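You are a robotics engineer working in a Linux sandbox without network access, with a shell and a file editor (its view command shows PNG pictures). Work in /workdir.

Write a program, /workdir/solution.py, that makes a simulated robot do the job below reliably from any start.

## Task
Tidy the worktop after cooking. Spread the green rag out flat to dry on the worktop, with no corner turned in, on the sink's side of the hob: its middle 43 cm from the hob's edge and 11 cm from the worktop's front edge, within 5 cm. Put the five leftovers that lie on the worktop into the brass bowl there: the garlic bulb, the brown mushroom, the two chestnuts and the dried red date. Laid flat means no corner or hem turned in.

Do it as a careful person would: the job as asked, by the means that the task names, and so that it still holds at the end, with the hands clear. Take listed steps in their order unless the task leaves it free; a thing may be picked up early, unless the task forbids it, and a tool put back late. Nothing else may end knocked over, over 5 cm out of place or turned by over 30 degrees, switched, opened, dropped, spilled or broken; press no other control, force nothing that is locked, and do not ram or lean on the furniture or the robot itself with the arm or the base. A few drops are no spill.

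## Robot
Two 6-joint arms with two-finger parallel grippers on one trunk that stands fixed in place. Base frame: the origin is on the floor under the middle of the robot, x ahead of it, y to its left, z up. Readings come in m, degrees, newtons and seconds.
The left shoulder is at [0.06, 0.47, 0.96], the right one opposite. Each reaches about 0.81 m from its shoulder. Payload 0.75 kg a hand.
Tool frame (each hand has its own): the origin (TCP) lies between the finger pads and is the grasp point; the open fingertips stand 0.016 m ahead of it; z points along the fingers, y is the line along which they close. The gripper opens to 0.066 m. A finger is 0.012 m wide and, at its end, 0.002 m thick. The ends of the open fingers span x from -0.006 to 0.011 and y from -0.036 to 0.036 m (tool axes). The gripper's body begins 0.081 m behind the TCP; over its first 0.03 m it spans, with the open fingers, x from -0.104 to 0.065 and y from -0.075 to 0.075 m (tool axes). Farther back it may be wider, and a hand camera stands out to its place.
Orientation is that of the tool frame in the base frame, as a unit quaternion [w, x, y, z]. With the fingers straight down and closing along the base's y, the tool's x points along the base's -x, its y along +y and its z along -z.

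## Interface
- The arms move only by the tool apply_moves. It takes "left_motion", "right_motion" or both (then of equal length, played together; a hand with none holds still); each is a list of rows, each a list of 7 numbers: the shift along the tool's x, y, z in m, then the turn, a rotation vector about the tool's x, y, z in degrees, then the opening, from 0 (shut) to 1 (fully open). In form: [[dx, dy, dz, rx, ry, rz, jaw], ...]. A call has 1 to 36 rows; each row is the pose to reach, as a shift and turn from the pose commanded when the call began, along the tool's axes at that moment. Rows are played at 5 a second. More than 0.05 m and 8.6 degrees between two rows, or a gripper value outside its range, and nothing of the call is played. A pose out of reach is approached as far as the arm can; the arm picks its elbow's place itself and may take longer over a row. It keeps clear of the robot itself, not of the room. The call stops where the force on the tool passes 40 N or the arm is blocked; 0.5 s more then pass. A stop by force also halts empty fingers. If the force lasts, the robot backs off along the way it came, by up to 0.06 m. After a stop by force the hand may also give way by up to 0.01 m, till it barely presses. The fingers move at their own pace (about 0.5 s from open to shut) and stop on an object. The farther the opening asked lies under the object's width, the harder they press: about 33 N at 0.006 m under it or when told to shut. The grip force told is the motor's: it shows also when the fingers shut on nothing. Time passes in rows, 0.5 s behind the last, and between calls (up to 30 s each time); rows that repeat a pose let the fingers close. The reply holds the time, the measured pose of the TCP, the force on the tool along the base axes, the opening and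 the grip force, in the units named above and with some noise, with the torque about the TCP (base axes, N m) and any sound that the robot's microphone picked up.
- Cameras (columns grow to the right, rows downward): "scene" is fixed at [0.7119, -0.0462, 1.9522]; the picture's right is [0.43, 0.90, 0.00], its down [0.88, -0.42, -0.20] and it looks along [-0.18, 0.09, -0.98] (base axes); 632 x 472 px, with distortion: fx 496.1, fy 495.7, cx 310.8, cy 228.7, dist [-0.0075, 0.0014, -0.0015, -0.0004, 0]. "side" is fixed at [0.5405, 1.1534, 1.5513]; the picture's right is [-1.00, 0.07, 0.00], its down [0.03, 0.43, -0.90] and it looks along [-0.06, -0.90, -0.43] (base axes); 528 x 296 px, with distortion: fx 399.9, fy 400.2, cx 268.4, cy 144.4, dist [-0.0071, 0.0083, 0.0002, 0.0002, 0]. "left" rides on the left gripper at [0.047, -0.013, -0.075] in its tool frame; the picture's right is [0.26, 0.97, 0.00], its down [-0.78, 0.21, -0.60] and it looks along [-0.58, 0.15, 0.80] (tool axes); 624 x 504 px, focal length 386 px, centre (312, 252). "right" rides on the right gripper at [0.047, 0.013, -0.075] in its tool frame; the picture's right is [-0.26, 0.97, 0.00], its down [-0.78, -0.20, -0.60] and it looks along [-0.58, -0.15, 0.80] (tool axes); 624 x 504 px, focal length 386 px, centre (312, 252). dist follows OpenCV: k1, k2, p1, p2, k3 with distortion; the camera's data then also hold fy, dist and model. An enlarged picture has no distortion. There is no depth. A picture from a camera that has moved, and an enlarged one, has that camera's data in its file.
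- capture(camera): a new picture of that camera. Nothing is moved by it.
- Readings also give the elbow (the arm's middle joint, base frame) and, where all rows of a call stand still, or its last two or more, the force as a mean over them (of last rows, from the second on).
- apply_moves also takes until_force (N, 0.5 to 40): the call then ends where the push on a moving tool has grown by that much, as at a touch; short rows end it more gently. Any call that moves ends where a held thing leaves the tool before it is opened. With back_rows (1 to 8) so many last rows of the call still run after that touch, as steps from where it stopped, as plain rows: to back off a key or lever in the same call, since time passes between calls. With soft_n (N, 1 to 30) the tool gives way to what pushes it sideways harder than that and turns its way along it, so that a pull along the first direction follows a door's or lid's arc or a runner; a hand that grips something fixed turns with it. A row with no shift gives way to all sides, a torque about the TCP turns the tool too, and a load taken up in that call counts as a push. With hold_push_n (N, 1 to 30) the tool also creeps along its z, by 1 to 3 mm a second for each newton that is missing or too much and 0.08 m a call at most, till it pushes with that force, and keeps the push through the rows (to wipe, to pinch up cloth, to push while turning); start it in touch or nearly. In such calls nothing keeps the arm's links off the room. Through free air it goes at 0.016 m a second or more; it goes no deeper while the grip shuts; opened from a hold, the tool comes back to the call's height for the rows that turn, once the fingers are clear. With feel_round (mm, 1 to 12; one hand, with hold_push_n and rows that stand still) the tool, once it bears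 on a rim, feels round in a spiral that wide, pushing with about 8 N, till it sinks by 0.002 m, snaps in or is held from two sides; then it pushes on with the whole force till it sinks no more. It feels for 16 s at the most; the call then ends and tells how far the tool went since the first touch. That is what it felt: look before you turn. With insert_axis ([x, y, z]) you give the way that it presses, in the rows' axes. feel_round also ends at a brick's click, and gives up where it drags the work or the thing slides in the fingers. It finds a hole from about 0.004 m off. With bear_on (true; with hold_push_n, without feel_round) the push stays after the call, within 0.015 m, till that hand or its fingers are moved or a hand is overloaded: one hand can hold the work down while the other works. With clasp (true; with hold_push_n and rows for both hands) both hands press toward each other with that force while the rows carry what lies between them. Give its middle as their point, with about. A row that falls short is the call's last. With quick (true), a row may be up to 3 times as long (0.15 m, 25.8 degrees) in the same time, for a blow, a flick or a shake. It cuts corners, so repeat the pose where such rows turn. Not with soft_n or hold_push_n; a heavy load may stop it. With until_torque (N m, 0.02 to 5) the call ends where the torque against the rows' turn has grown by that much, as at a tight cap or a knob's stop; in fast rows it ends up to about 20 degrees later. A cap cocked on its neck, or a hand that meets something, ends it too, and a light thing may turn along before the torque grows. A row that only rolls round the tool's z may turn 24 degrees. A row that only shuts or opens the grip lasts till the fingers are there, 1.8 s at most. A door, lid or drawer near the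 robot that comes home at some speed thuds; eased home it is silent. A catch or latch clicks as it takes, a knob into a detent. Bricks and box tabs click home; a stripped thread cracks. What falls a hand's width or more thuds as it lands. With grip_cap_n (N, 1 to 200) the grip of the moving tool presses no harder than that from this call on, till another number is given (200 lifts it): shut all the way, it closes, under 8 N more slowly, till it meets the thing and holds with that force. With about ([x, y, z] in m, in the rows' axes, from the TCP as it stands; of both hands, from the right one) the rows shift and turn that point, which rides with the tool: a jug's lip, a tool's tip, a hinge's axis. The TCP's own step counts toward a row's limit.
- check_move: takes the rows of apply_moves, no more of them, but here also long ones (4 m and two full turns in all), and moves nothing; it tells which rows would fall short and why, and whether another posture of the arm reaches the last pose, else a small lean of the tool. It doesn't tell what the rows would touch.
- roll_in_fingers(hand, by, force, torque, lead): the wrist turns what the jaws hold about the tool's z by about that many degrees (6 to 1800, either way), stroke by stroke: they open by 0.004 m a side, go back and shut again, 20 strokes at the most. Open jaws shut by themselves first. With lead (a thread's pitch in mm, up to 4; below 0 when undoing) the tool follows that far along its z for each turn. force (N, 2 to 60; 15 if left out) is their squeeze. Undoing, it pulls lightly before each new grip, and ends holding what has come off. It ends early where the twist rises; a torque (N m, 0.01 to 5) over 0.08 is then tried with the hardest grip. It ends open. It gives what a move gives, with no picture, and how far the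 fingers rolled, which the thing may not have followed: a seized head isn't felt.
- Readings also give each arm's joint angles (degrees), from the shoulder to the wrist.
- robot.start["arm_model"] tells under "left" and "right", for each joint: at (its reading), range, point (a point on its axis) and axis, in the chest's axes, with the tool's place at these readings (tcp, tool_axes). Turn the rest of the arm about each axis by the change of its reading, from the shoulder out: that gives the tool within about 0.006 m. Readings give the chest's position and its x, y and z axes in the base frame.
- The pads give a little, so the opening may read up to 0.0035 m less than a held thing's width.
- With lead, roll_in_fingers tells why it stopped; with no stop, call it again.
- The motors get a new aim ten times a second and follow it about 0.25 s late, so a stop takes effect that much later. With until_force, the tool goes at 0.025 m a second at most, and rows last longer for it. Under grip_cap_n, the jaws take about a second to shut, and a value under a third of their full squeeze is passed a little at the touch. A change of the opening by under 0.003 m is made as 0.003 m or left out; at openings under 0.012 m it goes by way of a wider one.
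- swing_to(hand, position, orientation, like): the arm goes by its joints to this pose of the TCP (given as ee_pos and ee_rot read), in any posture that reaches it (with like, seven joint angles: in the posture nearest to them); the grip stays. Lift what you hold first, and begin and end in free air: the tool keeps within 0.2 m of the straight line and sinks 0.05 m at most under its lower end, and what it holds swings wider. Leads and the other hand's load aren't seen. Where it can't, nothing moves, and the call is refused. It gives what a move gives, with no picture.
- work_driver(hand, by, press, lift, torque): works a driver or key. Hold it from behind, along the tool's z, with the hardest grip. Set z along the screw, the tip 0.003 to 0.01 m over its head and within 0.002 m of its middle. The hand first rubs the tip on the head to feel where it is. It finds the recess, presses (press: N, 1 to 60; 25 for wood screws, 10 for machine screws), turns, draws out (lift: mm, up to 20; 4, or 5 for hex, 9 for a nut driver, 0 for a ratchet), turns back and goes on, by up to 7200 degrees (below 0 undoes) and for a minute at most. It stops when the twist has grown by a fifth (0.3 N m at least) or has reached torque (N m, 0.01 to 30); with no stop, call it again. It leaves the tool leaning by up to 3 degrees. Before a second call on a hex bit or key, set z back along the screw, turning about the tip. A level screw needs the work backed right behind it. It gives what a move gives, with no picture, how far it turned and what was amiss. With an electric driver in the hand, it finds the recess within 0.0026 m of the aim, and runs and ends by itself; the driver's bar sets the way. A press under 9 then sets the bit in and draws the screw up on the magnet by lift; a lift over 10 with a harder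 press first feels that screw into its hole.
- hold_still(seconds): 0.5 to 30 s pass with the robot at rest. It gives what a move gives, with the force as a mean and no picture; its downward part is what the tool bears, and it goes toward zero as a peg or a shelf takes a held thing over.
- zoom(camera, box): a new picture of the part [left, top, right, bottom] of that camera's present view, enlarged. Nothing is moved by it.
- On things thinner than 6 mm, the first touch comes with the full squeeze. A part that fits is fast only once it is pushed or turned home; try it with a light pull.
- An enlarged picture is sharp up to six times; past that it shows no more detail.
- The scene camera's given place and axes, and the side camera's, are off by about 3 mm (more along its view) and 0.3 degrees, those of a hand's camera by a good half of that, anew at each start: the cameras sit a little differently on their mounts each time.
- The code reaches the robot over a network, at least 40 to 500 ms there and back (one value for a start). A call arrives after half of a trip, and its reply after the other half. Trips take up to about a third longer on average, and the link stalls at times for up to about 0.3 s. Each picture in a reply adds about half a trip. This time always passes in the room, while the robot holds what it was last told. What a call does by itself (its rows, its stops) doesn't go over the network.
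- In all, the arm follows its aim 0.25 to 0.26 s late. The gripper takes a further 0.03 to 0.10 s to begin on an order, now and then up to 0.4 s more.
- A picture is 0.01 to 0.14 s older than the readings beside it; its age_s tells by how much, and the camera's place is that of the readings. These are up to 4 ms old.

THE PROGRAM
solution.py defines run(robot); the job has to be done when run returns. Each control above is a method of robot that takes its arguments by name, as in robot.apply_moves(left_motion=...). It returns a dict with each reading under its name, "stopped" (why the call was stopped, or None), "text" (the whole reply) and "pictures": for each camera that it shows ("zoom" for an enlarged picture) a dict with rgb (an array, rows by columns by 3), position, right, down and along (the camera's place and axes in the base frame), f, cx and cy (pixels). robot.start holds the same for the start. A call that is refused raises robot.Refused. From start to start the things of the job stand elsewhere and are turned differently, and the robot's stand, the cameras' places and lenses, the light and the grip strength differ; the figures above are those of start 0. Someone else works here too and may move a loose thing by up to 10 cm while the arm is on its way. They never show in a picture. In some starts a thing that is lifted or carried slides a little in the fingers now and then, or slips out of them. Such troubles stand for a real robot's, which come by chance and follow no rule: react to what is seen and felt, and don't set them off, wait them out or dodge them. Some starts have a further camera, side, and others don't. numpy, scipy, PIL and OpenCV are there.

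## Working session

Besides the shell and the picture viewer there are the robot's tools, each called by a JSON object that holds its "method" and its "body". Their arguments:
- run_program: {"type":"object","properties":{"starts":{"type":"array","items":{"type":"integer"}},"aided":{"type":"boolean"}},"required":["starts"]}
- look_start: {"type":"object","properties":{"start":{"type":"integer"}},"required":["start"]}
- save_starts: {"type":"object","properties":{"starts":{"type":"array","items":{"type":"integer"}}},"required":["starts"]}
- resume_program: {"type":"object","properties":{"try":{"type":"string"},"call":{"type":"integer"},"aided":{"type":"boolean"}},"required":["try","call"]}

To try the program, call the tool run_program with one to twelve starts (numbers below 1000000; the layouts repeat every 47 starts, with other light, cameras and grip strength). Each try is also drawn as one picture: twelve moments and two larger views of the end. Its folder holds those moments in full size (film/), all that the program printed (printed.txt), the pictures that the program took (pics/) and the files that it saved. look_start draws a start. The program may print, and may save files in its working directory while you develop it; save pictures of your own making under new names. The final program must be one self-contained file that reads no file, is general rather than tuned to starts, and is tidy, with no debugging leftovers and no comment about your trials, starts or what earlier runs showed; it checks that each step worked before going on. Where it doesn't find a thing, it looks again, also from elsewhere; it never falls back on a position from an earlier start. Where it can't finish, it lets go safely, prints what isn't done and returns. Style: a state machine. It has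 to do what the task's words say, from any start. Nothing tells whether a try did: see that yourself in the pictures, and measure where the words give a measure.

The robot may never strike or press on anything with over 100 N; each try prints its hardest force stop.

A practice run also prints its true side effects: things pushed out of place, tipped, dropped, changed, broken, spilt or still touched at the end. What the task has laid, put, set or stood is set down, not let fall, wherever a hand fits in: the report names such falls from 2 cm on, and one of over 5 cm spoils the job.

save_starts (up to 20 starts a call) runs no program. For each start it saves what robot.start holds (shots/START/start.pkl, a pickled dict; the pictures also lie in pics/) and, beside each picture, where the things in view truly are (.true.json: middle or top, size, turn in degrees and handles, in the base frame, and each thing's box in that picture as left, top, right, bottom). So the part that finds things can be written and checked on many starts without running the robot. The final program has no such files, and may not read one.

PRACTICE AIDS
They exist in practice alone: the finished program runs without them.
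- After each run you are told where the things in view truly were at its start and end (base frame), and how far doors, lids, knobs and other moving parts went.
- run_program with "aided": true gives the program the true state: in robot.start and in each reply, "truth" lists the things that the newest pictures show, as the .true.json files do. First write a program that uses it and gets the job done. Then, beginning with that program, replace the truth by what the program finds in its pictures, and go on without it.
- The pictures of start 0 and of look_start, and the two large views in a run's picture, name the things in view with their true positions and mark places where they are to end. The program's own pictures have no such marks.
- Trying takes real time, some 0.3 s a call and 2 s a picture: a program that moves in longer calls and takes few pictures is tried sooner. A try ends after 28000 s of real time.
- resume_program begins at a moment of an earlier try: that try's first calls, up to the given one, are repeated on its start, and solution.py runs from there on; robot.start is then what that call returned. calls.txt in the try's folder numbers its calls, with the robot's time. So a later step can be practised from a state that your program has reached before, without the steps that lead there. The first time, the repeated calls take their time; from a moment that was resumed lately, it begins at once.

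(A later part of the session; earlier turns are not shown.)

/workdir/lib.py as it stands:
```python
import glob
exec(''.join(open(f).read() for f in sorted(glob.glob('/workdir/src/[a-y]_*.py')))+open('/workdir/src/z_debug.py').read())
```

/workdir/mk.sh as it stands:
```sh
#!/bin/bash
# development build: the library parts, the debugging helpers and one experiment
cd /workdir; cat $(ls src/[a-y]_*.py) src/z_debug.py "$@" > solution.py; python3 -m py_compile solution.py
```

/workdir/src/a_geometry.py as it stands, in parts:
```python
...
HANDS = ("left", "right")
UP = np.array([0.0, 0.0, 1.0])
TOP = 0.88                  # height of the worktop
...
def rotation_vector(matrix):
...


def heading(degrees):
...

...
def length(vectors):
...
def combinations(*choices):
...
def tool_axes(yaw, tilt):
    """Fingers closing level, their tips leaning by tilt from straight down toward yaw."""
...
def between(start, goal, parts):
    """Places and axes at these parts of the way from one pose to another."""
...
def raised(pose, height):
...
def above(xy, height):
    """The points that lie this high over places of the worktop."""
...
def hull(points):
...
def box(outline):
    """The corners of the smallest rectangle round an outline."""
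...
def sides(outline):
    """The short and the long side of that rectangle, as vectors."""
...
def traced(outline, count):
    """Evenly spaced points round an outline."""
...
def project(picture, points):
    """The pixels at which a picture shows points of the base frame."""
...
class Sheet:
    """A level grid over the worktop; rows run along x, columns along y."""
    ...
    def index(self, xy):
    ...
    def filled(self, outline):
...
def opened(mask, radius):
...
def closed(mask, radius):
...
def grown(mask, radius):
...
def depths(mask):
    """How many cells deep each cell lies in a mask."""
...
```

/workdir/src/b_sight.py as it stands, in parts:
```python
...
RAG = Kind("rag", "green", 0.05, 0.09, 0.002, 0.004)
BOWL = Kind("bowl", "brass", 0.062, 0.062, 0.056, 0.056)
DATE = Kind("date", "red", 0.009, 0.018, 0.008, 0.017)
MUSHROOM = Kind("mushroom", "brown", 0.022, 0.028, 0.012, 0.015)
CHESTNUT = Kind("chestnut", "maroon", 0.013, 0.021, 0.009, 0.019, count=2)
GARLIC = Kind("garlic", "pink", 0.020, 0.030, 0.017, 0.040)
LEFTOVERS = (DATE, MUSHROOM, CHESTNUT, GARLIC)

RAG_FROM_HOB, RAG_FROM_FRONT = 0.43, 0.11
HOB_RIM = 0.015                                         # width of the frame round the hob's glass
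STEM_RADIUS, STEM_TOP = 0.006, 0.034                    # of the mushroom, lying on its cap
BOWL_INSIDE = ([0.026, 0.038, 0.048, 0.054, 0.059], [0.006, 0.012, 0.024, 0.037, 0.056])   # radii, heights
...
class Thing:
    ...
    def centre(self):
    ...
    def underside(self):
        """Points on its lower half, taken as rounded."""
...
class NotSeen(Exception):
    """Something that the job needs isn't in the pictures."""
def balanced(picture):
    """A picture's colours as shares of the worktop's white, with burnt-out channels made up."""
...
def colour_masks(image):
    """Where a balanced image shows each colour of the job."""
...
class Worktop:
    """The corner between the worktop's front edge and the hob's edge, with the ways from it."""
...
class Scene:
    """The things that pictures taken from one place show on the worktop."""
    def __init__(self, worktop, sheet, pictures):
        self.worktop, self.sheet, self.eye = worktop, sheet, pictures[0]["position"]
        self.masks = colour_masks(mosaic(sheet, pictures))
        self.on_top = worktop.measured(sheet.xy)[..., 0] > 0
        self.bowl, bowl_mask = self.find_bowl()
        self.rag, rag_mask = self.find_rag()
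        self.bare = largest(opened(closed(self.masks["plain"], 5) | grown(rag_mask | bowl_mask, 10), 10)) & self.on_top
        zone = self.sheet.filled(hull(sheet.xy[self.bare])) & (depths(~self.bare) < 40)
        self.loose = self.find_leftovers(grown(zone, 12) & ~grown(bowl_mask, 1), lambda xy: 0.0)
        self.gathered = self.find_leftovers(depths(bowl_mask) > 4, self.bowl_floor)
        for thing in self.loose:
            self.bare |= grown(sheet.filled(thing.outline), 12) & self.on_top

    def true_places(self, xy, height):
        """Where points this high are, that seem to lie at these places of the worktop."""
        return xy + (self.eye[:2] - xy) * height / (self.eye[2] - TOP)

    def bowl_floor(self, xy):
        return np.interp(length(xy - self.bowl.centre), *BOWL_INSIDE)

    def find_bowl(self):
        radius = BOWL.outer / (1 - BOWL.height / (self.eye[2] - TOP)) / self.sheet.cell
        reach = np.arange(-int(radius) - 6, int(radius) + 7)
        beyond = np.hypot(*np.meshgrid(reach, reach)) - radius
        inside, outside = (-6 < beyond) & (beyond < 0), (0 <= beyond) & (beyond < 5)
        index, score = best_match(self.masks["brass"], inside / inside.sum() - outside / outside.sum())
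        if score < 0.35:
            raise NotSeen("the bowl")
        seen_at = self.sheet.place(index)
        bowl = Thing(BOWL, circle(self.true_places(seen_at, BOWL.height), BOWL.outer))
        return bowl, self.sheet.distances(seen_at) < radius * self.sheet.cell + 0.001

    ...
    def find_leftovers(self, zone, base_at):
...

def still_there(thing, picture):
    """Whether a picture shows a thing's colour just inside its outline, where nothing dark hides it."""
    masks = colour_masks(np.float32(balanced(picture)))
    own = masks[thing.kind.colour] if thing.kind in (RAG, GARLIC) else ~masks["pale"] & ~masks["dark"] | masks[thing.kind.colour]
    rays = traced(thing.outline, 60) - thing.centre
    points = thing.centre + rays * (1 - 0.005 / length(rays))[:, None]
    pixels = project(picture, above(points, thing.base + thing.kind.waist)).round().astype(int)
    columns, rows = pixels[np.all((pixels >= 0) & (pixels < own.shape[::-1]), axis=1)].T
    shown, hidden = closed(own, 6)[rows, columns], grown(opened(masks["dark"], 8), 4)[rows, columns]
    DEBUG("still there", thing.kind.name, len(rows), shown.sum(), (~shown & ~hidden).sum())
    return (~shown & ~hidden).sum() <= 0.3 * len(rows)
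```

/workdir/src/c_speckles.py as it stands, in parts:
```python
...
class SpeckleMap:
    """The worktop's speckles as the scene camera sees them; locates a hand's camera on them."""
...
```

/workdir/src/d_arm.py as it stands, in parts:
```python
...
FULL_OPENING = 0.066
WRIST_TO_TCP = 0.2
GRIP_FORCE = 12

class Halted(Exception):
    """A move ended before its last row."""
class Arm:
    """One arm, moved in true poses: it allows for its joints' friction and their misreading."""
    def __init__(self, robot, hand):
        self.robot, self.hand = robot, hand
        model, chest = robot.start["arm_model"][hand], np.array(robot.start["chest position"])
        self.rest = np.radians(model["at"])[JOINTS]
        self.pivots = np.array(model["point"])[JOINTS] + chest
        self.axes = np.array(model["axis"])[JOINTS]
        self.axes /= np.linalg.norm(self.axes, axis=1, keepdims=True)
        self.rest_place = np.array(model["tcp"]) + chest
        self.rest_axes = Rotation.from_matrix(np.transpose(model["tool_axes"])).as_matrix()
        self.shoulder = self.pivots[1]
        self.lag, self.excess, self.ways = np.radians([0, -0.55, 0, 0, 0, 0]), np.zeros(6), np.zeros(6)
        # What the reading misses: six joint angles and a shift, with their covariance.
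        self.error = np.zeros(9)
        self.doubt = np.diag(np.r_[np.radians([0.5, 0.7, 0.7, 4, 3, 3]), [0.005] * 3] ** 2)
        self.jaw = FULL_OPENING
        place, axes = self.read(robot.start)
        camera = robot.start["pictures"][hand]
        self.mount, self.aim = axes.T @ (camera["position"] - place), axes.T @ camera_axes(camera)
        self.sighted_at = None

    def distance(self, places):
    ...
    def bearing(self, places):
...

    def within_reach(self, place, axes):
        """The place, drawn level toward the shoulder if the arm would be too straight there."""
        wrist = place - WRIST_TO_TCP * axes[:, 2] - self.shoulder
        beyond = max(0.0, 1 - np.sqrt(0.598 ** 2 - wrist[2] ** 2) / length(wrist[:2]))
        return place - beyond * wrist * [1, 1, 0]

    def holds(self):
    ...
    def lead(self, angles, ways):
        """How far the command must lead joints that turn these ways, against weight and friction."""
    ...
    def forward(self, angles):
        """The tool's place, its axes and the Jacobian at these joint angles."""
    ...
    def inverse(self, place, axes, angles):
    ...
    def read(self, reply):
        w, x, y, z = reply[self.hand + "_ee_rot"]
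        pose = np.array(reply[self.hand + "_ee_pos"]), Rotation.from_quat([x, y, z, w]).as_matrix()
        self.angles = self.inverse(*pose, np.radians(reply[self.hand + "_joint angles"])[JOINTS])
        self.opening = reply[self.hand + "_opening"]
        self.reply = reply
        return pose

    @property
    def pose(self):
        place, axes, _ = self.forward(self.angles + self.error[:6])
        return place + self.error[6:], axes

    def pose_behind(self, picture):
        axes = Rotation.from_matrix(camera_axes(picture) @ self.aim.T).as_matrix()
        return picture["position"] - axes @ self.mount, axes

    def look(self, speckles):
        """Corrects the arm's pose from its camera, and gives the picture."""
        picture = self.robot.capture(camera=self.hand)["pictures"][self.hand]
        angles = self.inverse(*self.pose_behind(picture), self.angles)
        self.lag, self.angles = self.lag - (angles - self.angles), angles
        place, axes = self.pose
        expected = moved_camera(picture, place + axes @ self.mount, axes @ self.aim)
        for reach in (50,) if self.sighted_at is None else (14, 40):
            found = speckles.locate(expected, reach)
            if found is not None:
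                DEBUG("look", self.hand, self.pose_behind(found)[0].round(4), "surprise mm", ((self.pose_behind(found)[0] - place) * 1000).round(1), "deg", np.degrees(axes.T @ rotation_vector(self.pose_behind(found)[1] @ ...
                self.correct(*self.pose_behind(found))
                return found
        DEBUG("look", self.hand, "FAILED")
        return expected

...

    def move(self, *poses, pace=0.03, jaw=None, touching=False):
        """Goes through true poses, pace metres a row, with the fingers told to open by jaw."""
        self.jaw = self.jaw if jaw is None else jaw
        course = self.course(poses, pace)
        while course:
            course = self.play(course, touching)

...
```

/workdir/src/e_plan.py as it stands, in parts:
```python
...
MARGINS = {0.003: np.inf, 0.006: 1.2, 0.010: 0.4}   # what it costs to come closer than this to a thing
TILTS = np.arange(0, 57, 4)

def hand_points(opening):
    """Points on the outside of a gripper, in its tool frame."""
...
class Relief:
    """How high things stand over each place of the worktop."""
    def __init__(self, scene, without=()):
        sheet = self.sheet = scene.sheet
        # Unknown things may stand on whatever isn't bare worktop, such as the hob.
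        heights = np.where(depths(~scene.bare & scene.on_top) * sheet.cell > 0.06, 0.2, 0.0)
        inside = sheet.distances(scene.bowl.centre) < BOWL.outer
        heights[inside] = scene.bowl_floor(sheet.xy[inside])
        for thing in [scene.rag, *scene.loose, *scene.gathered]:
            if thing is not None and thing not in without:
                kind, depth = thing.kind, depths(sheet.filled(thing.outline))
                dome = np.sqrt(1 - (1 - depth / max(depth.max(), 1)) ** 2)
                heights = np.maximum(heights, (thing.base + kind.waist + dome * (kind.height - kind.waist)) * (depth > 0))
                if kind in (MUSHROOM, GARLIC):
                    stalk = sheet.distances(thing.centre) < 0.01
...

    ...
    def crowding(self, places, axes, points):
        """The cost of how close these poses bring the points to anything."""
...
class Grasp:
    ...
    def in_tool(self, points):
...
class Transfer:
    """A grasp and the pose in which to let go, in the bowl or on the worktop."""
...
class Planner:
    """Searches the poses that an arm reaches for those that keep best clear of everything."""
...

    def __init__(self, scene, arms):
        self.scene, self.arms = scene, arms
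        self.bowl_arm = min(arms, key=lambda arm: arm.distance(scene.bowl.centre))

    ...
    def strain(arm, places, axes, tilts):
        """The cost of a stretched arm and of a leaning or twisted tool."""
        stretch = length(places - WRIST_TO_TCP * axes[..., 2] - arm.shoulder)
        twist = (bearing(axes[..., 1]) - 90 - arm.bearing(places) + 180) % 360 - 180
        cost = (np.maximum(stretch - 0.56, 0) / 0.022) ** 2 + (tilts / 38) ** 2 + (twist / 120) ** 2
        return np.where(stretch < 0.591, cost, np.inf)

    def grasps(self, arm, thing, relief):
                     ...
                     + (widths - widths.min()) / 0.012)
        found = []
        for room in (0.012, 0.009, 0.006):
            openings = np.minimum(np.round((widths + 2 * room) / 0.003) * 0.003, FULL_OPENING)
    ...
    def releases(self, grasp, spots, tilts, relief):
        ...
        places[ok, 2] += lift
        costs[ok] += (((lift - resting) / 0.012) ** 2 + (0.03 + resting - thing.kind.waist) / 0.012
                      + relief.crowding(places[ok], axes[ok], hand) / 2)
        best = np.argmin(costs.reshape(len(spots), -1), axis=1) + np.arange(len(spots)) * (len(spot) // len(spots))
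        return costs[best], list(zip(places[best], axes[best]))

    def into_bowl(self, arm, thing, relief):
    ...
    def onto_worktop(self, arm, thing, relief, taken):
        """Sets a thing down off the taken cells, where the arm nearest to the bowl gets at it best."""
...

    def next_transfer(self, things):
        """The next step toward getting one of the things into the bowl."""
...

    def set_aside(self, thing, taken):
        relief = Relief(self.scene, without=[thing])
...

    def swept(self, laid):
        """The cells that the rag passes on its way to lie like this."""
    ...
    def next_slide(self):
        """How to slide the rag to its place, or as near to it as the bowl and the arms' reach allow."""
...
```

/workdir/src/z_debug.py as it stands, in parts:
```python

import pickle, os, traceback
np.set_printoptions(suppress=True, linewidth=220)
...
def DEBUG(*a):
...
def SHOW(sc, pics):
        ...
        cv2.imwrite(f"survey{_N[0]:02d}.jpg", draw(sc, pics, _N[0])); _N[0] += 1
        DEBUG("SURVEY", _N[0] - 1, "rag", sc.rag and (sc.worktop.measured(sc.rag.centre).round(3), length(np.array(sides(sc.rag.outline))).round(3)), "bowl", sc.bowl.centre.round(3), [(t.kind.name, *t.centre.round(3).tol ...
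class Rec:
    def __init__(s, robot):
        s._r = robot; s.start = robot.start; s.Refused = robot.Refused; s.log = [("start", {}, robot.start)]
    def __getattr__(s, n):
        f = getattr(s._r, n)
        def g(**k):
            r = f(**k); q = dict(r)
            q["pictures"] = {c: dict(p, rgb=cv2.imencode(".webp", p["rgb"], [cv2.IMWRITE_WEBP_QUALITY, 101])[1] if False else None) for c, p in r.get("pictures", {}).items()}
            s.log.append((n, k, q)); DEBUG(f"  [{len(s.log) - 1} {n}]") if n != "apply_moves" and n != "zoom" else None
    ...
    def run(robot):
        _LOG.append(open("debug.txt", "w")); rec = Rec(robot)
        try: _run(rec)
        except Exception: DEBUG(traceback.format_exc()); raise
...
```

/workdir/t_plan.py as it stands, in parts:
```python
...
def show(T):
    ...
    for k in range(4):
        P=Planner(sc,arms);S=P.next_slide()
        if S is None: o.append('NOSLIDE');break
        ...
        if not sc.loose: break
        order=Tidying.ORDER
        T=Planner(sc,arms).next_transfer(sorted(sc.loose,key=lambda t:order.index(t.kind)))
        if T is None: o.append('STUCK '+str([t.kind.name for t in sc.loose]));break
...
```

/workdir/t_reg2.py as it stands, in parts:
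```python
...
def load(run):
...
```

```bash
cd /workdir && cp -r src /tmp/src_v1 && python3 - <<'E'
p='src/d_arm.py'; s=open(p).read()
s=s.replace("""WRIST_TO_TCP = 0.2
""","""LINK, WRIST_TO_TCP = 0.303, 0.2     # lengths of upper arm and forearm, and of the hand
""")
s=s.replace("""        self.lag, self.excess, self.ways = np.radians([0, -0.55, 0, 0, 0, 0]), np.zeros(6), np.zeros(6)
""","""        self.excess, self.ways = np.zeros(6), np.zeros(6)
""")
s=s.replace("""        camera = robot.start["pictures"][hand]
""","""        self.command = self.forward(self.angles + np.radians([0, -0.55, 0, 0, 0, 0]))[:2]
        camera = robot.start["pictures"][hand]
""")
s=s.replace("""    def within_reach(self""","""    def posture(self, places, axes):
        \"\"\"How far the wrist is from the shoulder, and by how many degrees it bends down.\"\"\"
        wrist = places - WRIST_TO_TCP * axes[..., 2] - self.shoulder
        stretch = length(wrist)
        forearm = np.arcsin(wrist[..., 2] / stretch) - np.arccos(np.minimum(stretch / (2 * LINK), 1))
        ahead = np.sum(axes[..., :2, 2] * wrist[..., :2], axis=-1) / length(wrist[..., :2])
        return stretch, np.degrees(forearm - np.arctan2(axes[..., 2, 2], ahead))

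    def within_reach(self""")
s=s.replace("""        self.reply = reply
        return pose
""","""        self.reply = reply  # DEBUG
        return pose

    @property
    def lag(self):
        \"\"\"How far each joint trails its command.\"\"\"
        return np.clip(self.inverse(*self.command, self.angles) - self.angles, -0.09, 0.09)
""")
s=s.replace("""        angles = self.inverse(*self.pose_behind(picture), self.angles)
        self.lag, self.angles = self.lag - (angles - self.angles), angles
""","""        self.angles = self.inverse(*self.pose_behind(picture), self.angles)
""")
a=s.index("    def move(self")
s=s[:a]+'''    def commands(self, course):
        """The poses to command, a row apart at most, for the joints to follow a course; and their last ways."""
        reached, lag, ways, commands = self.angles, self.lag, self.ways, [self.command]
        for angles in course:
            moving = np.abs(angles - reached) > np.radians(0.1)
            ways = np.where(moving, np.sign(angles - reached), ways)
            # What a joint lacked last time still holds if it goes on the same way.
            fading = np.exp(-length(angles - self.angles) / 0.5) * (ways == self.ways)
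            lag = np.where(moving, self.lead(angles, ways) + fading * self.excess, lag)
            reached = np.where(moving, angles, reached)
            last, goal = commands[-1], self.forward(reached + lag)[:2]
            size = max(length(goal[0] - last[0]) / 0.046, length(rotation_vector(goal[1] @ last[1].T)) / np.radians(8))
            commands += zip(*between(last, goal, np.linspace(0, 1, int(size) + 2)[1:]))
        return commands[1:], ways

    def move(self, *poses, pace=0.03, jaw=None, touching=False):
        """Goes through true poses, pace metres a row, with the fingers told to open by jaw."""
        self.jaw = self.jaw if jaw is None else jaw
        course = self.course(poses, pace)
        before = self.angles  # DEBUG
        commands, self.ways = self.commands(course)
        commands.append(commands[-1])
        for first in range(0, len(commands), 36):
            self.send(commands[first:first + 36])
        self.excess = np.clip(self.lag - self.lead(self.angles, self.ways), -0.012, 0.012) * (not touching)
        DEBUG("move", self.hand, len(commands), "t", self.reply["t"], "miss mm", ((self.forward(self.angles)[0] - self.forward(course[-1])[0]) * 1000).round(1), "ways", self.ways.astype(int), "travel", np.degrees(self.angles - before).round(1), "excess", np.degrees(self.lag - self.lead(self.angles, self.ways)).round(2), "J3", np.degrees(self.angles[2]).round(), "minJ5", np.degrees(np.min(course, axis=0)[4]).round(), "F", self.reply[self.hand + "_wrist_force"], "jaw", self.opening, self.reply[self.hand + "_finger_force"])

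    def settle(self, pose, tolerance):
        """Creeps to a pose close by, a second time if it stays too far off, and tells how far off it ends."""
        for _ in range(2):
            self.move(pose, pace=0.005, touching=True)
            miss = length(self.pose[0] - pose[0])
            if miss < tolerance:
                break
        DEBUG("settle miss", ((self.pose[0] - pose[0]) * 1000).round(1))
        return miss

    def grip(self, jaw):
        self.jaw = jaw
        self.send([self.command] * 3, grip_cap_n=GRIP_FORCE)
        DEBUG("grip", self.hand, jaw, "t", self.reply["t"], "jaw", self.opening, self.reply[self.hand + "_finger_force"])

    def send(self, commands, **options):
        place, axes = self.command
        rows = [[*(axes.T @ (to - place)), *np.degrees(rotation_vector(axes.T @ to_axes)), self.jaw / FULL_OPENING]
                for to, to_axes in commands]
        reply = self.robot.apply_moves(**{self.hand + "_motion": np.array(rows).tolist()}, **options)
        measured = self.read(reply)
        if reply["stopped"]:
            DEBUG("STOPPED", reply["stopped"], "| TEXT", reply["text"].replace("\\n", " ; ")[:600])
            self.command, self.excess = measured, np.zeros(6)
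            raise Halted(reply["stopped"])
        self.command = commands[-1]
'''
open(p,'w').write(s)

p='src/b_sight.py'; s=open(p).read()
s=s.replace("""        self.gathered = self.find_leftovers(depths(bowl_mask) > 4, self.bowl_floor)
        for thing in self.loose:
            self.bare |= grown(sheet.filled(thing.outline), 12) & self.on_top
""","""        self.gathered = self.find_leftovers(depths(bowl_mask) > 4, self.bowl_floor)
        for thing in self.loose:
            self.bare |= grown(sheet.filled(thing.outline), 12) & self.on_top

    @property
    def things(self):
        \"\"\"All that stands on the worktop itself.\"\"\"
        return [thing for thing in (self.bowl, self.rag, *self.loose) if thing is not None]

    def adopt(self, thing):
        \"\"\"Takes in a thing that was seen from elsewhere, if it is new.\"\"\"
        if thing.kind is BOWL:
            self.bowl = self.bowl or thing
        elif thing.kind is RAG:
            self.rag = self.rag or thing
        elif all(length(thing.centre - other.centre) > 0.02 for other in self.loose):
            self.loose.append(thing)
""")
s=s.replace("""            raise NotSeen("the bowl")
""","""            return None, np.zeros_like(self.on_top)
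""")
a=s.index("def still_there")
s=s[:a]+'''def still_there(thing, picture, load=None):
    """Whether a picture shows a thing just inside its outline, where neither the fingers nor their load hide it."""
    masks = colour_masks(np.float32(balanced(picture)))
    own = masks[thing.kind.colour]
    if thing.kind not in (RAG, GARLIC):
        own = own | ~masks["pale"] & ~masks["dark"]
    hidden = grown(opened(masks["dark"], 8), 4)
    if load is not None:
        hidden |= cv2.fillConvexPoly(np.zeros(own.shape, np.uint8), np.int32(hull(project(picture, load))), 1) > 0
    rays = traced(thing.outline, 60) - thing.centre
    points = thing.centre + rays * (1 - 0.005 / length(rays))[:, None]
    pixels = project(picture, above(points, thing.base + thing.kind.waist)).round().astype(int)
    columns, rows = pixels[np.all((pixels >= 0) & (pixels < own.shape[::-1]), axis=1)].T
    absent = (~closed(own, 6) & ~hidden)[rows, columns]
    DEBUG("still there", thing.kind.name, len(rows), "hidden", hidden[rows, columns].sum(), "absent", absent.sum())
    return absent.sum() <= 0.3 * len(rows)
'''
open(p,'w').write(s)

p='src/e_plan.py'; s=open(p).read()
s=s.replace("""        stretch = length(places - WRIST_TO_TCP * axes[..., 2] - arm.shoulder)
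""","""        stretch, bend = arm.posture(places, axes)
""")
s=s.replace("""        return np.where(stretch < 0.591, cost, np.inf)""","""        return np.where((stretch < 0.591) & (bend > 18), cost + np.maximum(tilts - 44, 0) / 10, np.inf)""")
s=s.replace("TILTS = np.arange(0, 57, 4)","""TILTS = np.arange(0, 65, 4)
DELAYS = {DATE: 0, CHESTNUT: 1, MUSHROOM: 6, GARLIC: 14}    # big things had better go into the bowl last""")
s=s.replace("""    def __init__(self, scene, arms):
        self.scene, self.arms = scene, arms
""","""    def __init__(self, scene, arms, failures):
        self.scene, self.arms, self.failures = scene, arms, failures
""")
s=s.replace("""        found = []
        for room in""","""        for failed in self.failures:
            if failed.thing.kind is thing.kind and length(failed.thing.centre - thing.centre) < 0.012:
                base_cost += 1.5 + 3 * (failed.arm is arm) * (heading(failed.yaw) @ forward.T > 0.95)
        found = []
        for room in""")
s=s.replace("""        costs[ok] += (((lift - resting) / 0.012) ** 2 + (0.03 + resting - thing.kind.waist) / 0.012
                      + relief.crowding(places[ok], axes[ok], hand) / 2)
""","""        fall = np.where(lift - resting < 0.035, lift - resting, np.inf)
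        costs[ok] += ((fall / 0.012) ** 2 + (0.03 + resting - thing.kind.waist) / 0.012
                      + relief.crowding(places[ok], axes[ok], hand) / 2)
""")
a=s.index("    def next_transfer"); b=s.index("    def set_aside")
s=s[:a]+'''    def next_transfer(self):
        """The next step toward getting a thing into the bowl: straight there, or to a better place first."""
        def score(option):
            return option.cost + DELAYS[option.grasp.thing.kind] + 3 * (not option.into_bowl)

        best = None
        for thing in sorted(self.scene.loose, key=lambda thing: DELAYS[thing.kind]):
            if best and score(best) < DELAYS[thing.kind] + 2:
                break
            relief = Relief(self.scene, without=[thing])
            options = [self.into_bowl(arm, thing, relief) for arm in self.arms]
            if all(option is None or option.cost > 6 for option in options):
                options += [self.onto_worktop(arm, thing, relief, np.zeros_like(self.scene.bare)) for arm in self.arms]
            DEBUG("  options", thing.kind.name, [o and (o.grasp.arm.hand[0], o.into_bowl, round(float(o.grasp.cost), 1), round(float(o.cost), 1)) for o in options])
            best = min(filter(None, [best, *options]), key=score, default=None)
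        return best

'''+s[b:]
s=s.replace("""        for thing in [scene.rag, *scene.loose, *scene.gathered]:
            if thing is not None and thing not in without:""","""        for thing in scene.things + scene.gathered:
            if thing is not scene.bowl and thing not in without:""")
s=s.replace("""    @property
    def loosened""","""    def load(self):
        \"\"\"The corners of a box round the held thing, where it is now.\"\"\"
        kind, (place, axes) = self.thing.kind, self.arm.pose
        middle = place + axes @ self.in_tool(above(self.thing.centre, self.thing.base + kind.height / 2))
        return middle + np.transpose(combinations(*[[-kind.outer, kind.outer]] * 3))

    @property
    def loosened""")
open(p,'w').write(s)
E
cat > src/f_job.py <<'E'


# ---------------------------------------------------------------- the job, state by state

def backed_off(pose, distance):
    """The pose drawn back along the way between straight up and the line of the fingers."""
    way = UP - pose[1][:, 2]
    return pose[0] + distance * way / length(way), pose[1]


def rest_pose(arm):
    side = np.sign(arm.shoulder[1])
    return np.array([0.25, 0.25 * side, 1.08]), tool_axes(-30 * side, 0)


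class Tidying:
    """A state machine: each state does one step, checks it and returns the next state."""

    MOST_STATES, MOST_STOPS, MOST_SLIDES = 170, 12, 6
    PRESS = 0.009           # how far under the rag the fingertips aim, for the soft arm to press it

    def __init__(self, robot):
        self.robot = robot
        self.arms = [Arm(robot, hand) for hand in HANDS]
        self.arm = self.arms[0]
        self.worktop = self.sheet = self.scene = self.speckles = self.slide = self.transfer = None
        self.delivered, self.slides = Counter(), 0
        self.failures, self.spotted, self.sought = [], [], []

    def run(self):
        state, stops = self.begin, 0
        for _ in range(self.MOST_STATES):
            DEBUG("STATE", state.__name__)
            try:
                state = state()
            except (Halted, self.robot.Refused) as stop:
                print(f"Stopped in {state.__name__}: {stop}")
                state, stops = self.recover, stops + 1
            if state is None or stops > self.MOST_STOPS:
                break
        if state is not None:
            self.break_off()
        undone = self.undone()
        print("Not done: " + "; ".join(undone) + "." if undone else "The rag is laid out and the leftovers are in the bowl.")

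    # States

    def begin(self):
        for self.arm in self.arms:
            self.arm.move(rest_pose(self.arm), pace=0.04)
        return self.find_worktop

    def find_worktop(self):
        for camera in ("scene", "scene", "side"):
            if camera in self.robot.start["pictures"]:
                try:
                    self.worktop = Worktop(self.robot.capture(camera=camera)["pictures"][camera])
                except NotSeen as unseen:
                    print(f"The {camera} camera doesn't show {unseen}.")
                    continue
                corners = self.worktop.area((-0.04, 0.33), (-0.08, 0.8))
                self.sheet = Sheet(corners.min(axis=0), corners.max(axis=0))
                return self.survey
        return None

    def survey(self):
        pictures = [self.robot.capture(camera="scene")["pictures"]["scene"]]
        for start in (-0.02, 0.23, 0.48):
            pixels = project(pictures[0], above(self.worktop.area((-0.025, 0.25), (start, start + 0.27)), 0))
            area = np.clip([pixels.min(axis=0), pixels.max(axis=0)], 0, pictures[0]["rgb"].shape[1::-1])
            pictures.append(self.robot.zoom(camera="scene", box=area.astype(int).ravel().tolist())["pictures"]["zoom"])
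        self.scene, self.speckles = Scene(self.worktop, self.sheet, pictures), SpeckleMap(self.sheet, pictures)
        for thing in self.spotted:
            self.scene.adopt(thing)
        SHOW(self.scene, pictures)
        # What lies on the worktop isn't in the bowl, whatever was let go there.
        self.delivered &= Counter({kind: kind.count for kind in LEFTOVERS}) - self.counted()
        for arm in self.arms:
            if arm.sighted_at is None:
                arm.look(self.speckles)
        return self.search if set(self.missing()) - set(self.sought) else self.decide

    def search(self):
        """Looks with the hands' cameras for what the scene camera doesn't show."""
        for from_hob in (0.08, 0.22, 0.36, 0.5, 0.64):
            lookout = above(self.worktop.place(-0.06, from_hob), 0.2), tool_axes(bearing(self.worktop.inward), 0)
            arm = min(self.arms, key=lambda arm: arm.distance(lookout[0]))
            if arm is not self.arm:
                self.arm.move(rest_pose(self.arm), pace=0.04)
            self.arm = arm
            arm.move(lookout, pace=0.04, jaw=FULL_OPENING)
            picture = arm.look(self.speckles)
            for thing in Scene(self.worktop, self.sheet, [picture]).things:
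                if thing.kind in self.missing() and in_full_view(thing, picture) and self.scene.adopt(thing):
                    self.spotted.append(thing)
                    DEBUG("spotted", thing.kind.name, thing.centre.round(3), length(np.array(sides(thing.outline))).round(3))
            if not self.missing():
                break
        self.sought = self.missing()
        self.arm.move(rest_pose(self.arm), pace=0.04)
        return self.survey

    def decide(self):
        if self.scene.bowl is None:
            return None
        planner = Planner(self.scene, self.arms, self.failures)
        self.slide = self.transfer = None
        if self.scene.rag and self.slides < self.MOST_SLIDES and self.rag_miss() > (0.015 if self.slides < 2 else 0.03):
            self.slide = planner.next_slide()
        if self.slide:
            in_the_way = planner.in_the_way(self.slide.laid)
            if not in_the_way:
                return self.slide_rag
            self.transfer = planner.set_aside(in_the_way[0], planner.swept(self.slide.laid))
        self.transfer = self.transfer or planner.next_transfer()
        return self.pick if self.transfer else None

    def slide_rag(self):
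        """Presses two fingertips on the rag and draws it along; the next survey tells where it got to."""
        slide, self.arm = self.slide, self.slide.arm
        DEBUG("PLAN slide", self.arm.hand, slide.start[0].round(3), slide.end[0].round(3), "tilt", np.degrees(np.arccos(-slide.end[1][2, 2])).round())
        self.slides += 1
        if self.approach(self.scene.rag, slide.start, Planner.PRESS_OPENING):
            self.arm.move(slide.start, raised(slide.start, -self.PRESS), pace=0.005, touching=True)
            DEBUG("press miss", ((self.arm.pose[0] - slide.start[0]) * 1000).round(1))
            self.arm.move(raised(slide.end, -self.PRESS), pace=0.008, touching=True)
            DEBUG("slide miss", ((self.arm.pose[0] - slide.end[0]) * 1000).round(1))
        return self.withdraw

    def pick(self):
        grasp, self.arm = self.transfer.grasp, self.transfer.grasp.arm
        DEBUG("PLAN", grasp.thing.kind.name, self.arm.hand, "bowl" if self.transfer.into_bowl else "worktop", "at", grasp.pose[0].round(3), "yaw", round(grasp.yaw), "tilt", grasp.tilt, "width", round(grasp.width, 3), "open", round(grasp.opening, 3), "cost", round(grasp.cost, 1), round(self.transfer.cost, 1), "release", self.transfer.release[0].round(3), "tilt", np.degrees(np.arccos(-self.transfer.release[1][2, 2])).round())
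        self.failures.append(grasp)
        if not self.approach(grasp.thing, grasp.pose, grasp.opening):
            return self.withdraw
        if self.arm.settle(grasp.pose, 0.003) > 0.007:
            print(f"The fingers don't get down round the {grasp.thing.kind.name}.")
            return self.withdraw
        self.arm.grip(0.0)
        if not self.arm.holds():
            print(f"The {grasp.thing.kind.name} isn't between the fingers.")
            return self.recover
        self.failures.pop()
        grasp.pose, grasp.width = self.arm.pose, self.arm.opening + 0.002
        return self.carry

    def carry(self):
        arm, grasp, release = self.arm, self.transfer.grasp, self.transfer.release
        points = np.vstack([hand_points(grasp.width), grasp.in_tool(grasp.thing.underside())])
        lowest = (release[0] + points @ release[1].T)[:, 2].min() - TOP
        goal = raised(release, max(0.012, (BOWL.height + 0.008 - lowest) * self.transfer.into_bowl))
        # The way leads in from the front edge at once, so that nothing is carried over the drop.
        (place,), (axes,) = between(arm.pose, release, [0.3])
        inward = max(0.0, (0.075 if self.transfer.into_bowl else 0.04) - self.worktop.measured(place[:2])[0])
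        via = arm.within_reach(above(place[:2] + inward * self.worktop.inward, 0.02), axes), axes
        relief = Relief(self.scene, without=[grasp.thing])
        arm.move(*relief.route([arm.pose, via, (above(goal[0][:2], 0.02), goal[1])], points, 0.012), goal, pace=0.02)
        return self.place if arm.holds() and length(arm.pose[0] - goal[0]) < 0.025 else self.recover

    def place(self):
        arm, transfer = self.arm, self.transfer
        picture = arm.look(self.speckles)
        if transfer.into_bowl and not still_there(self.scene.bowl, picture, transfer.grasp.load()):
            print("The bowl isn't where it was.")
            return self.recover
        arm.move(raised(transfer.release, 0.008), pace=0.01)
        if arm.settle(transfer.release, 0.006) > 0.02 or not arm.holds():
            return self.recover
        arm.grip(transfer.grasp.loosened)
        self.delivered[transfer.grasp.thing.kind] += transfer.into_bowl
        self.transfer = None
        return self.withdraw

    def recover(self):
        """After a step that failed: takes a held thing back to where it lay, or frees the hand."""
        transfer, self.transfer = self.transfer, None
        if transfer and self.arm.holds() and transfer.release is not transfer.grasp.pose:
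            self.failures.append(transfer.grasp)
            self.transfer = Transfer(transfer.grasp, transfer.grasp.pose, False, 0.0)
            return self.carry
        self.let_go()
        return self.withdraw

    def withdraw(self):
        self.park()
        return self.survey if self.worktop else self.begin

    # Steps that states share

    def approach(self, thing, pose, jaw):
        """Takes the hand close to a pose at a thing, unless its camera shows that the thing has gone."""
        if thing in self.spotted:
            self.spotted.remove(thing)
        lookout = backed_off(pose, 0.07)
        route = Relief(self.scene).route([self.arm.pose, lookout], hand_points(jaw), 0.02)
        self.arm.move(*route, lookout, pace=0.04, jaw=jaw)
        if not still_there(thing, self.arm.look(self.speckles)):
            print(f"The {thing.kind.name} isn't where it was.")
            return False
        self.arm.move(backed_off(pose, 0.03), backed_off(pose, 0.012), pace=0.012)
        return True

    def let_go(self):
        """Opens the hand, after lowering what it holds until that rests on something."""
        arm = self.arm
        place, axes = arm.pose
        if arm.holds() and self.worktop:
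            inward = max(0.0, 0.03 - self.worktop.measured(place[:2])[0])
            for height in np.arange(place[2] - TOP, 0.012, -0.006):
                goal = above(place[:2] + inward * self.worktop.inward, height)
                arm.move((goal, axes), pace=0.01, touching=True)
                if arm.pose[0][2] - goal[2] > 0.007:
                    break
        arm.grip(min(max(arm.opening + 0.015, arm.jaw), FULL_OPENING))

    def park(self):
        arm = self.arm
        place, axes = backed_off(arm.pose, 0.03)
        clear = arm.within_reach(above(place[:2], max(0.09, place[2] - TOP + 0.01)), axes), axes
        arm.move(raised(arm.pose, 0.008), (place, axes), clear, pace=0.015)
        arm.move(rest_pose(arm), pace=0.04)

    def break_off(self):
        for step in (self.let_go, self.park):
            try:
                step()
            except (Halted, self.robot.Refused) as stop:
                print(f"Stopped in {step.__name__}: {stop}")

    # What is known

    def counted(self):
        return Counter(thing.kind for thing in self.scene.things)

    def missing(self):
        known = self.counted() + self.delivered
        return [kind for kind in (RAG, BOWL, *LEFTOVERS) if known[kind] < kind.count]

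    def rag_miss(self):
        return length(self.scene.rag.centre - self.worktop.place(RAG_FROM_FRONT, RAG_FROM_HOB))

    def undone(self):
        if self.scene is None:
            return ["nothing is tidied"]
        undone = [f"a {kind.name} can't be found" for kind in self.missing()]
        undone += [f"a {thing.kind.name} still lies on the worktop" for thing in self.scene.loose]
        if self.scene.rag and self.rag_miss() > 0.045:
            undone.append(f"the rag lies {100 * self.rag_miss():.0f} cm from its place")
        if self.scene.rag and not lies_flat(self.scene.rag):
            undone.append("the rag doesn't lie flat")
        return undone


def run(robot):
    Tidying(robot).run()
E
python3 - <<'E'
p='/workdir/src/b_sight.py'; s=open(p).read()
a=s.index("    def adopt"); b=s.index("    def true_places")
s=s[:a]+'''    def adopt(self, thing):
        """Takes in a thing that was seen from elsewhere, and tells whether it is new."""
        if any(other.kind is not RAG and length(other.centre - thing.centre) < other.kind.outer
               or other.kind is thing.kind and thing.kind.count == 1 for other in self.things):
            return False
        if thing.kind is BOWL:
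            self.bowl = thing
        elif thing.kind is RAG:
            self.rag = thing
        else:
            self.loose.append(thing)
        return True

'''+s[b:]
s=s.replace('''def still_there(''','''def lies_flat(rag):
    """Whether the rag has its full size and fills the corners of the rectangle round it."""
    gaps = length(box(rag.outline)[:, None] - traced(rag.outline, 300)).min(axis=1)
    DEBUG("rag corner gaps", (gaps * 1000).round(1), length(np.array(sides(rag.outline))).round(3))
    return gaps.max() < 0.011 and np.all(length(np.array(sides(rag.outline))) > np.subtract(RAG_SIZE, 0.01))


def fingers_in(masks):
    return grown(opened(masks["dark"], 8), 4)


def in_full_view(thing, picture):
    """Whether neither the rim of a hand's picture nor the fingers cut off a part of a thing."""
    free = np.pad(~fingers_in(colour_masks(np.float32(balanced(picture))))[1:-1, 1:-1], 1)
    rays = traced(thing.outline, 40) - thing.centre
    pixels = project(picture, above(thing.centre + rays * (1 + 0.004 / length(rays))[:, None], thing.kind.waist))
    columns, rows = np.clip(pixels, 0, np.array(free.shape[::-1]) - 1).astype(int).T
    return free[rows, columns].mean() > 0.9


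def still_there(''')
s=s.replace('''hidden = grown(opened(masks["dark"], 8), 4)
''','''hidden = fingers_in(masks)
''')
s=s.replace("RAG_FROM_HOB, RAG_FROM_FRONT = 0.43, 0.11\n","RAG_FROM_HOB, RAG_FROM_FRONT = 0.43, 0.11\nRAG_SIZE = (0.1, 0.147)\n")
open(p,'w').write(s)

p='/workdir/src/z_debug.py'; s=open(p).read()
s=s.replace("import pickle, os, traceback","import pickle, os, traceback, time")
s=s.replace("""        def g(**k):
""","""        def g(**k):
            if len(s.log) > 700 or time.time() - s.t0 > 1500: raise SystemError("watchdog")
""")
s=s.replace("s._r = robot;","s.t0 = time.time(); s._r = robot;")
s=s.replace('"bowl", sc.bowl.centre.round(3)','"bowl", sc.bowl and sc.bowl.centre.round(3)')
s=s.replace("""        try: _run(rec)""","""        try:
            import signal
            def boom(*a): raise SystemError("alarm")
            signal.signal(signal.SIGALRM, boom); signal.alarm(1600)
        except Exception as e: DEBUG("no alarm", e)
        try: _run(rec)""")
open(p,'w').write(s)

p='/workdir/t_plan.py'; s=open(p).read()
s=s.replace("Planner(sc,arms)","Planner(sc,arms,[])").replace("        order=Tidying.ORDER\n","").replace("next_transfer(sorted(sc.loose,key=lambda t:order.index(t.kind)))","next_transfer()")
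open(p,'w').write(s)
E
./mk.sh && timeout 500 python3 t_plan.py 8 26 0 34 42 2 2>&1 | cut -c1-330 | tail -12
```

```text
8 [-0.  0.] 3s mush:lw t44 c1.6/5.9 @[ 32 326] | rag t32 press[ -3 -30] sh[0 0] | date:rB t0 c0.1/1.8 h10 | ches:rB t40 c2.0/4.2 h20 | ches:rB t52 c3.6/6.9 h30 | mush:rB t40 c1.9/5.5 h39 | garl:rB t12 c0.8/4.5 h45
26 [0.05 0.  ] 4s mush:lw t40 c1.2/7.1 @[ 32 326] | rag t40 press[-13 -29] sh[0 0] | date:rB t0 c0.1/2.9 h16 | ches:rB t44 c3.2/6.2 h28 | mush:rB t44 c2.8/6.5 h36 | ches:lw t36 c1.2/7.1 @[ 32 350] | ches:rB t44 c2.9/6.8 h40 | garl:rB t16 c0.9/5.4 h53
0 [0.01 0.01] 3s mush:lw t32 c0.9/4.9 @[ 32 326] | rag t32 press[ -3 -30] sh[0 0] | date:rB t0 c0.1/2.0 h11 | ches:rB t44 c2.1/4.7 h26 | ches:rB t52 c4.3/7.5 h31 | mush:rB t40 c2.2/5.7 h37 | garl:rB t16 c0.6/4.9 h45
34 [ 0.06 -0.05] 3s mush:rw t52 c4.2/7.7 @[ 80 110] | rag t40 press[-21  -8] sh[0 0] | date:rB t12 c0.5/2.3 h13 | ches:rB t40 c2.2/4.3 h19 | ches:rB t48 c3.3/6.4 h28 | mush:rB t12 c0.2/3.3 h38 | garl:rB t12 c0.7/5.0 h45
42 [0.05 0.  ] 4s mush:lw t48 c3.7/10.1 @[ 32 326] | rag t40 press[-14 -29] sh[0 0] | date:rB t0 c0.1/2.9 h14 | ches:rB t48 c3.3/6.2 h26 | mush:rB t44 c2.8/5.9 h32 | ches:lw t36 c1.2/7.1 @[ 32 350] | ches:rB t44 c3.0/6.7 h35 | garl:rB t8 c0.4/5.1 h50
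2 [ 0.01 -0.1 ] 1s mush:rw t40 c1.9/3.7 @[68 74] | rag t40 press[-11  -9] sh[0 0] | date:rB t0 c0.1/1.5 h9 | ches:rB t20 c0.5/2.6 h22 | ches:rB t32 c0.9/3.5 h27 | mush:rB t0 c0.1/2.9 h36 | garl:rB t4 c0.6/4.7 h46
```

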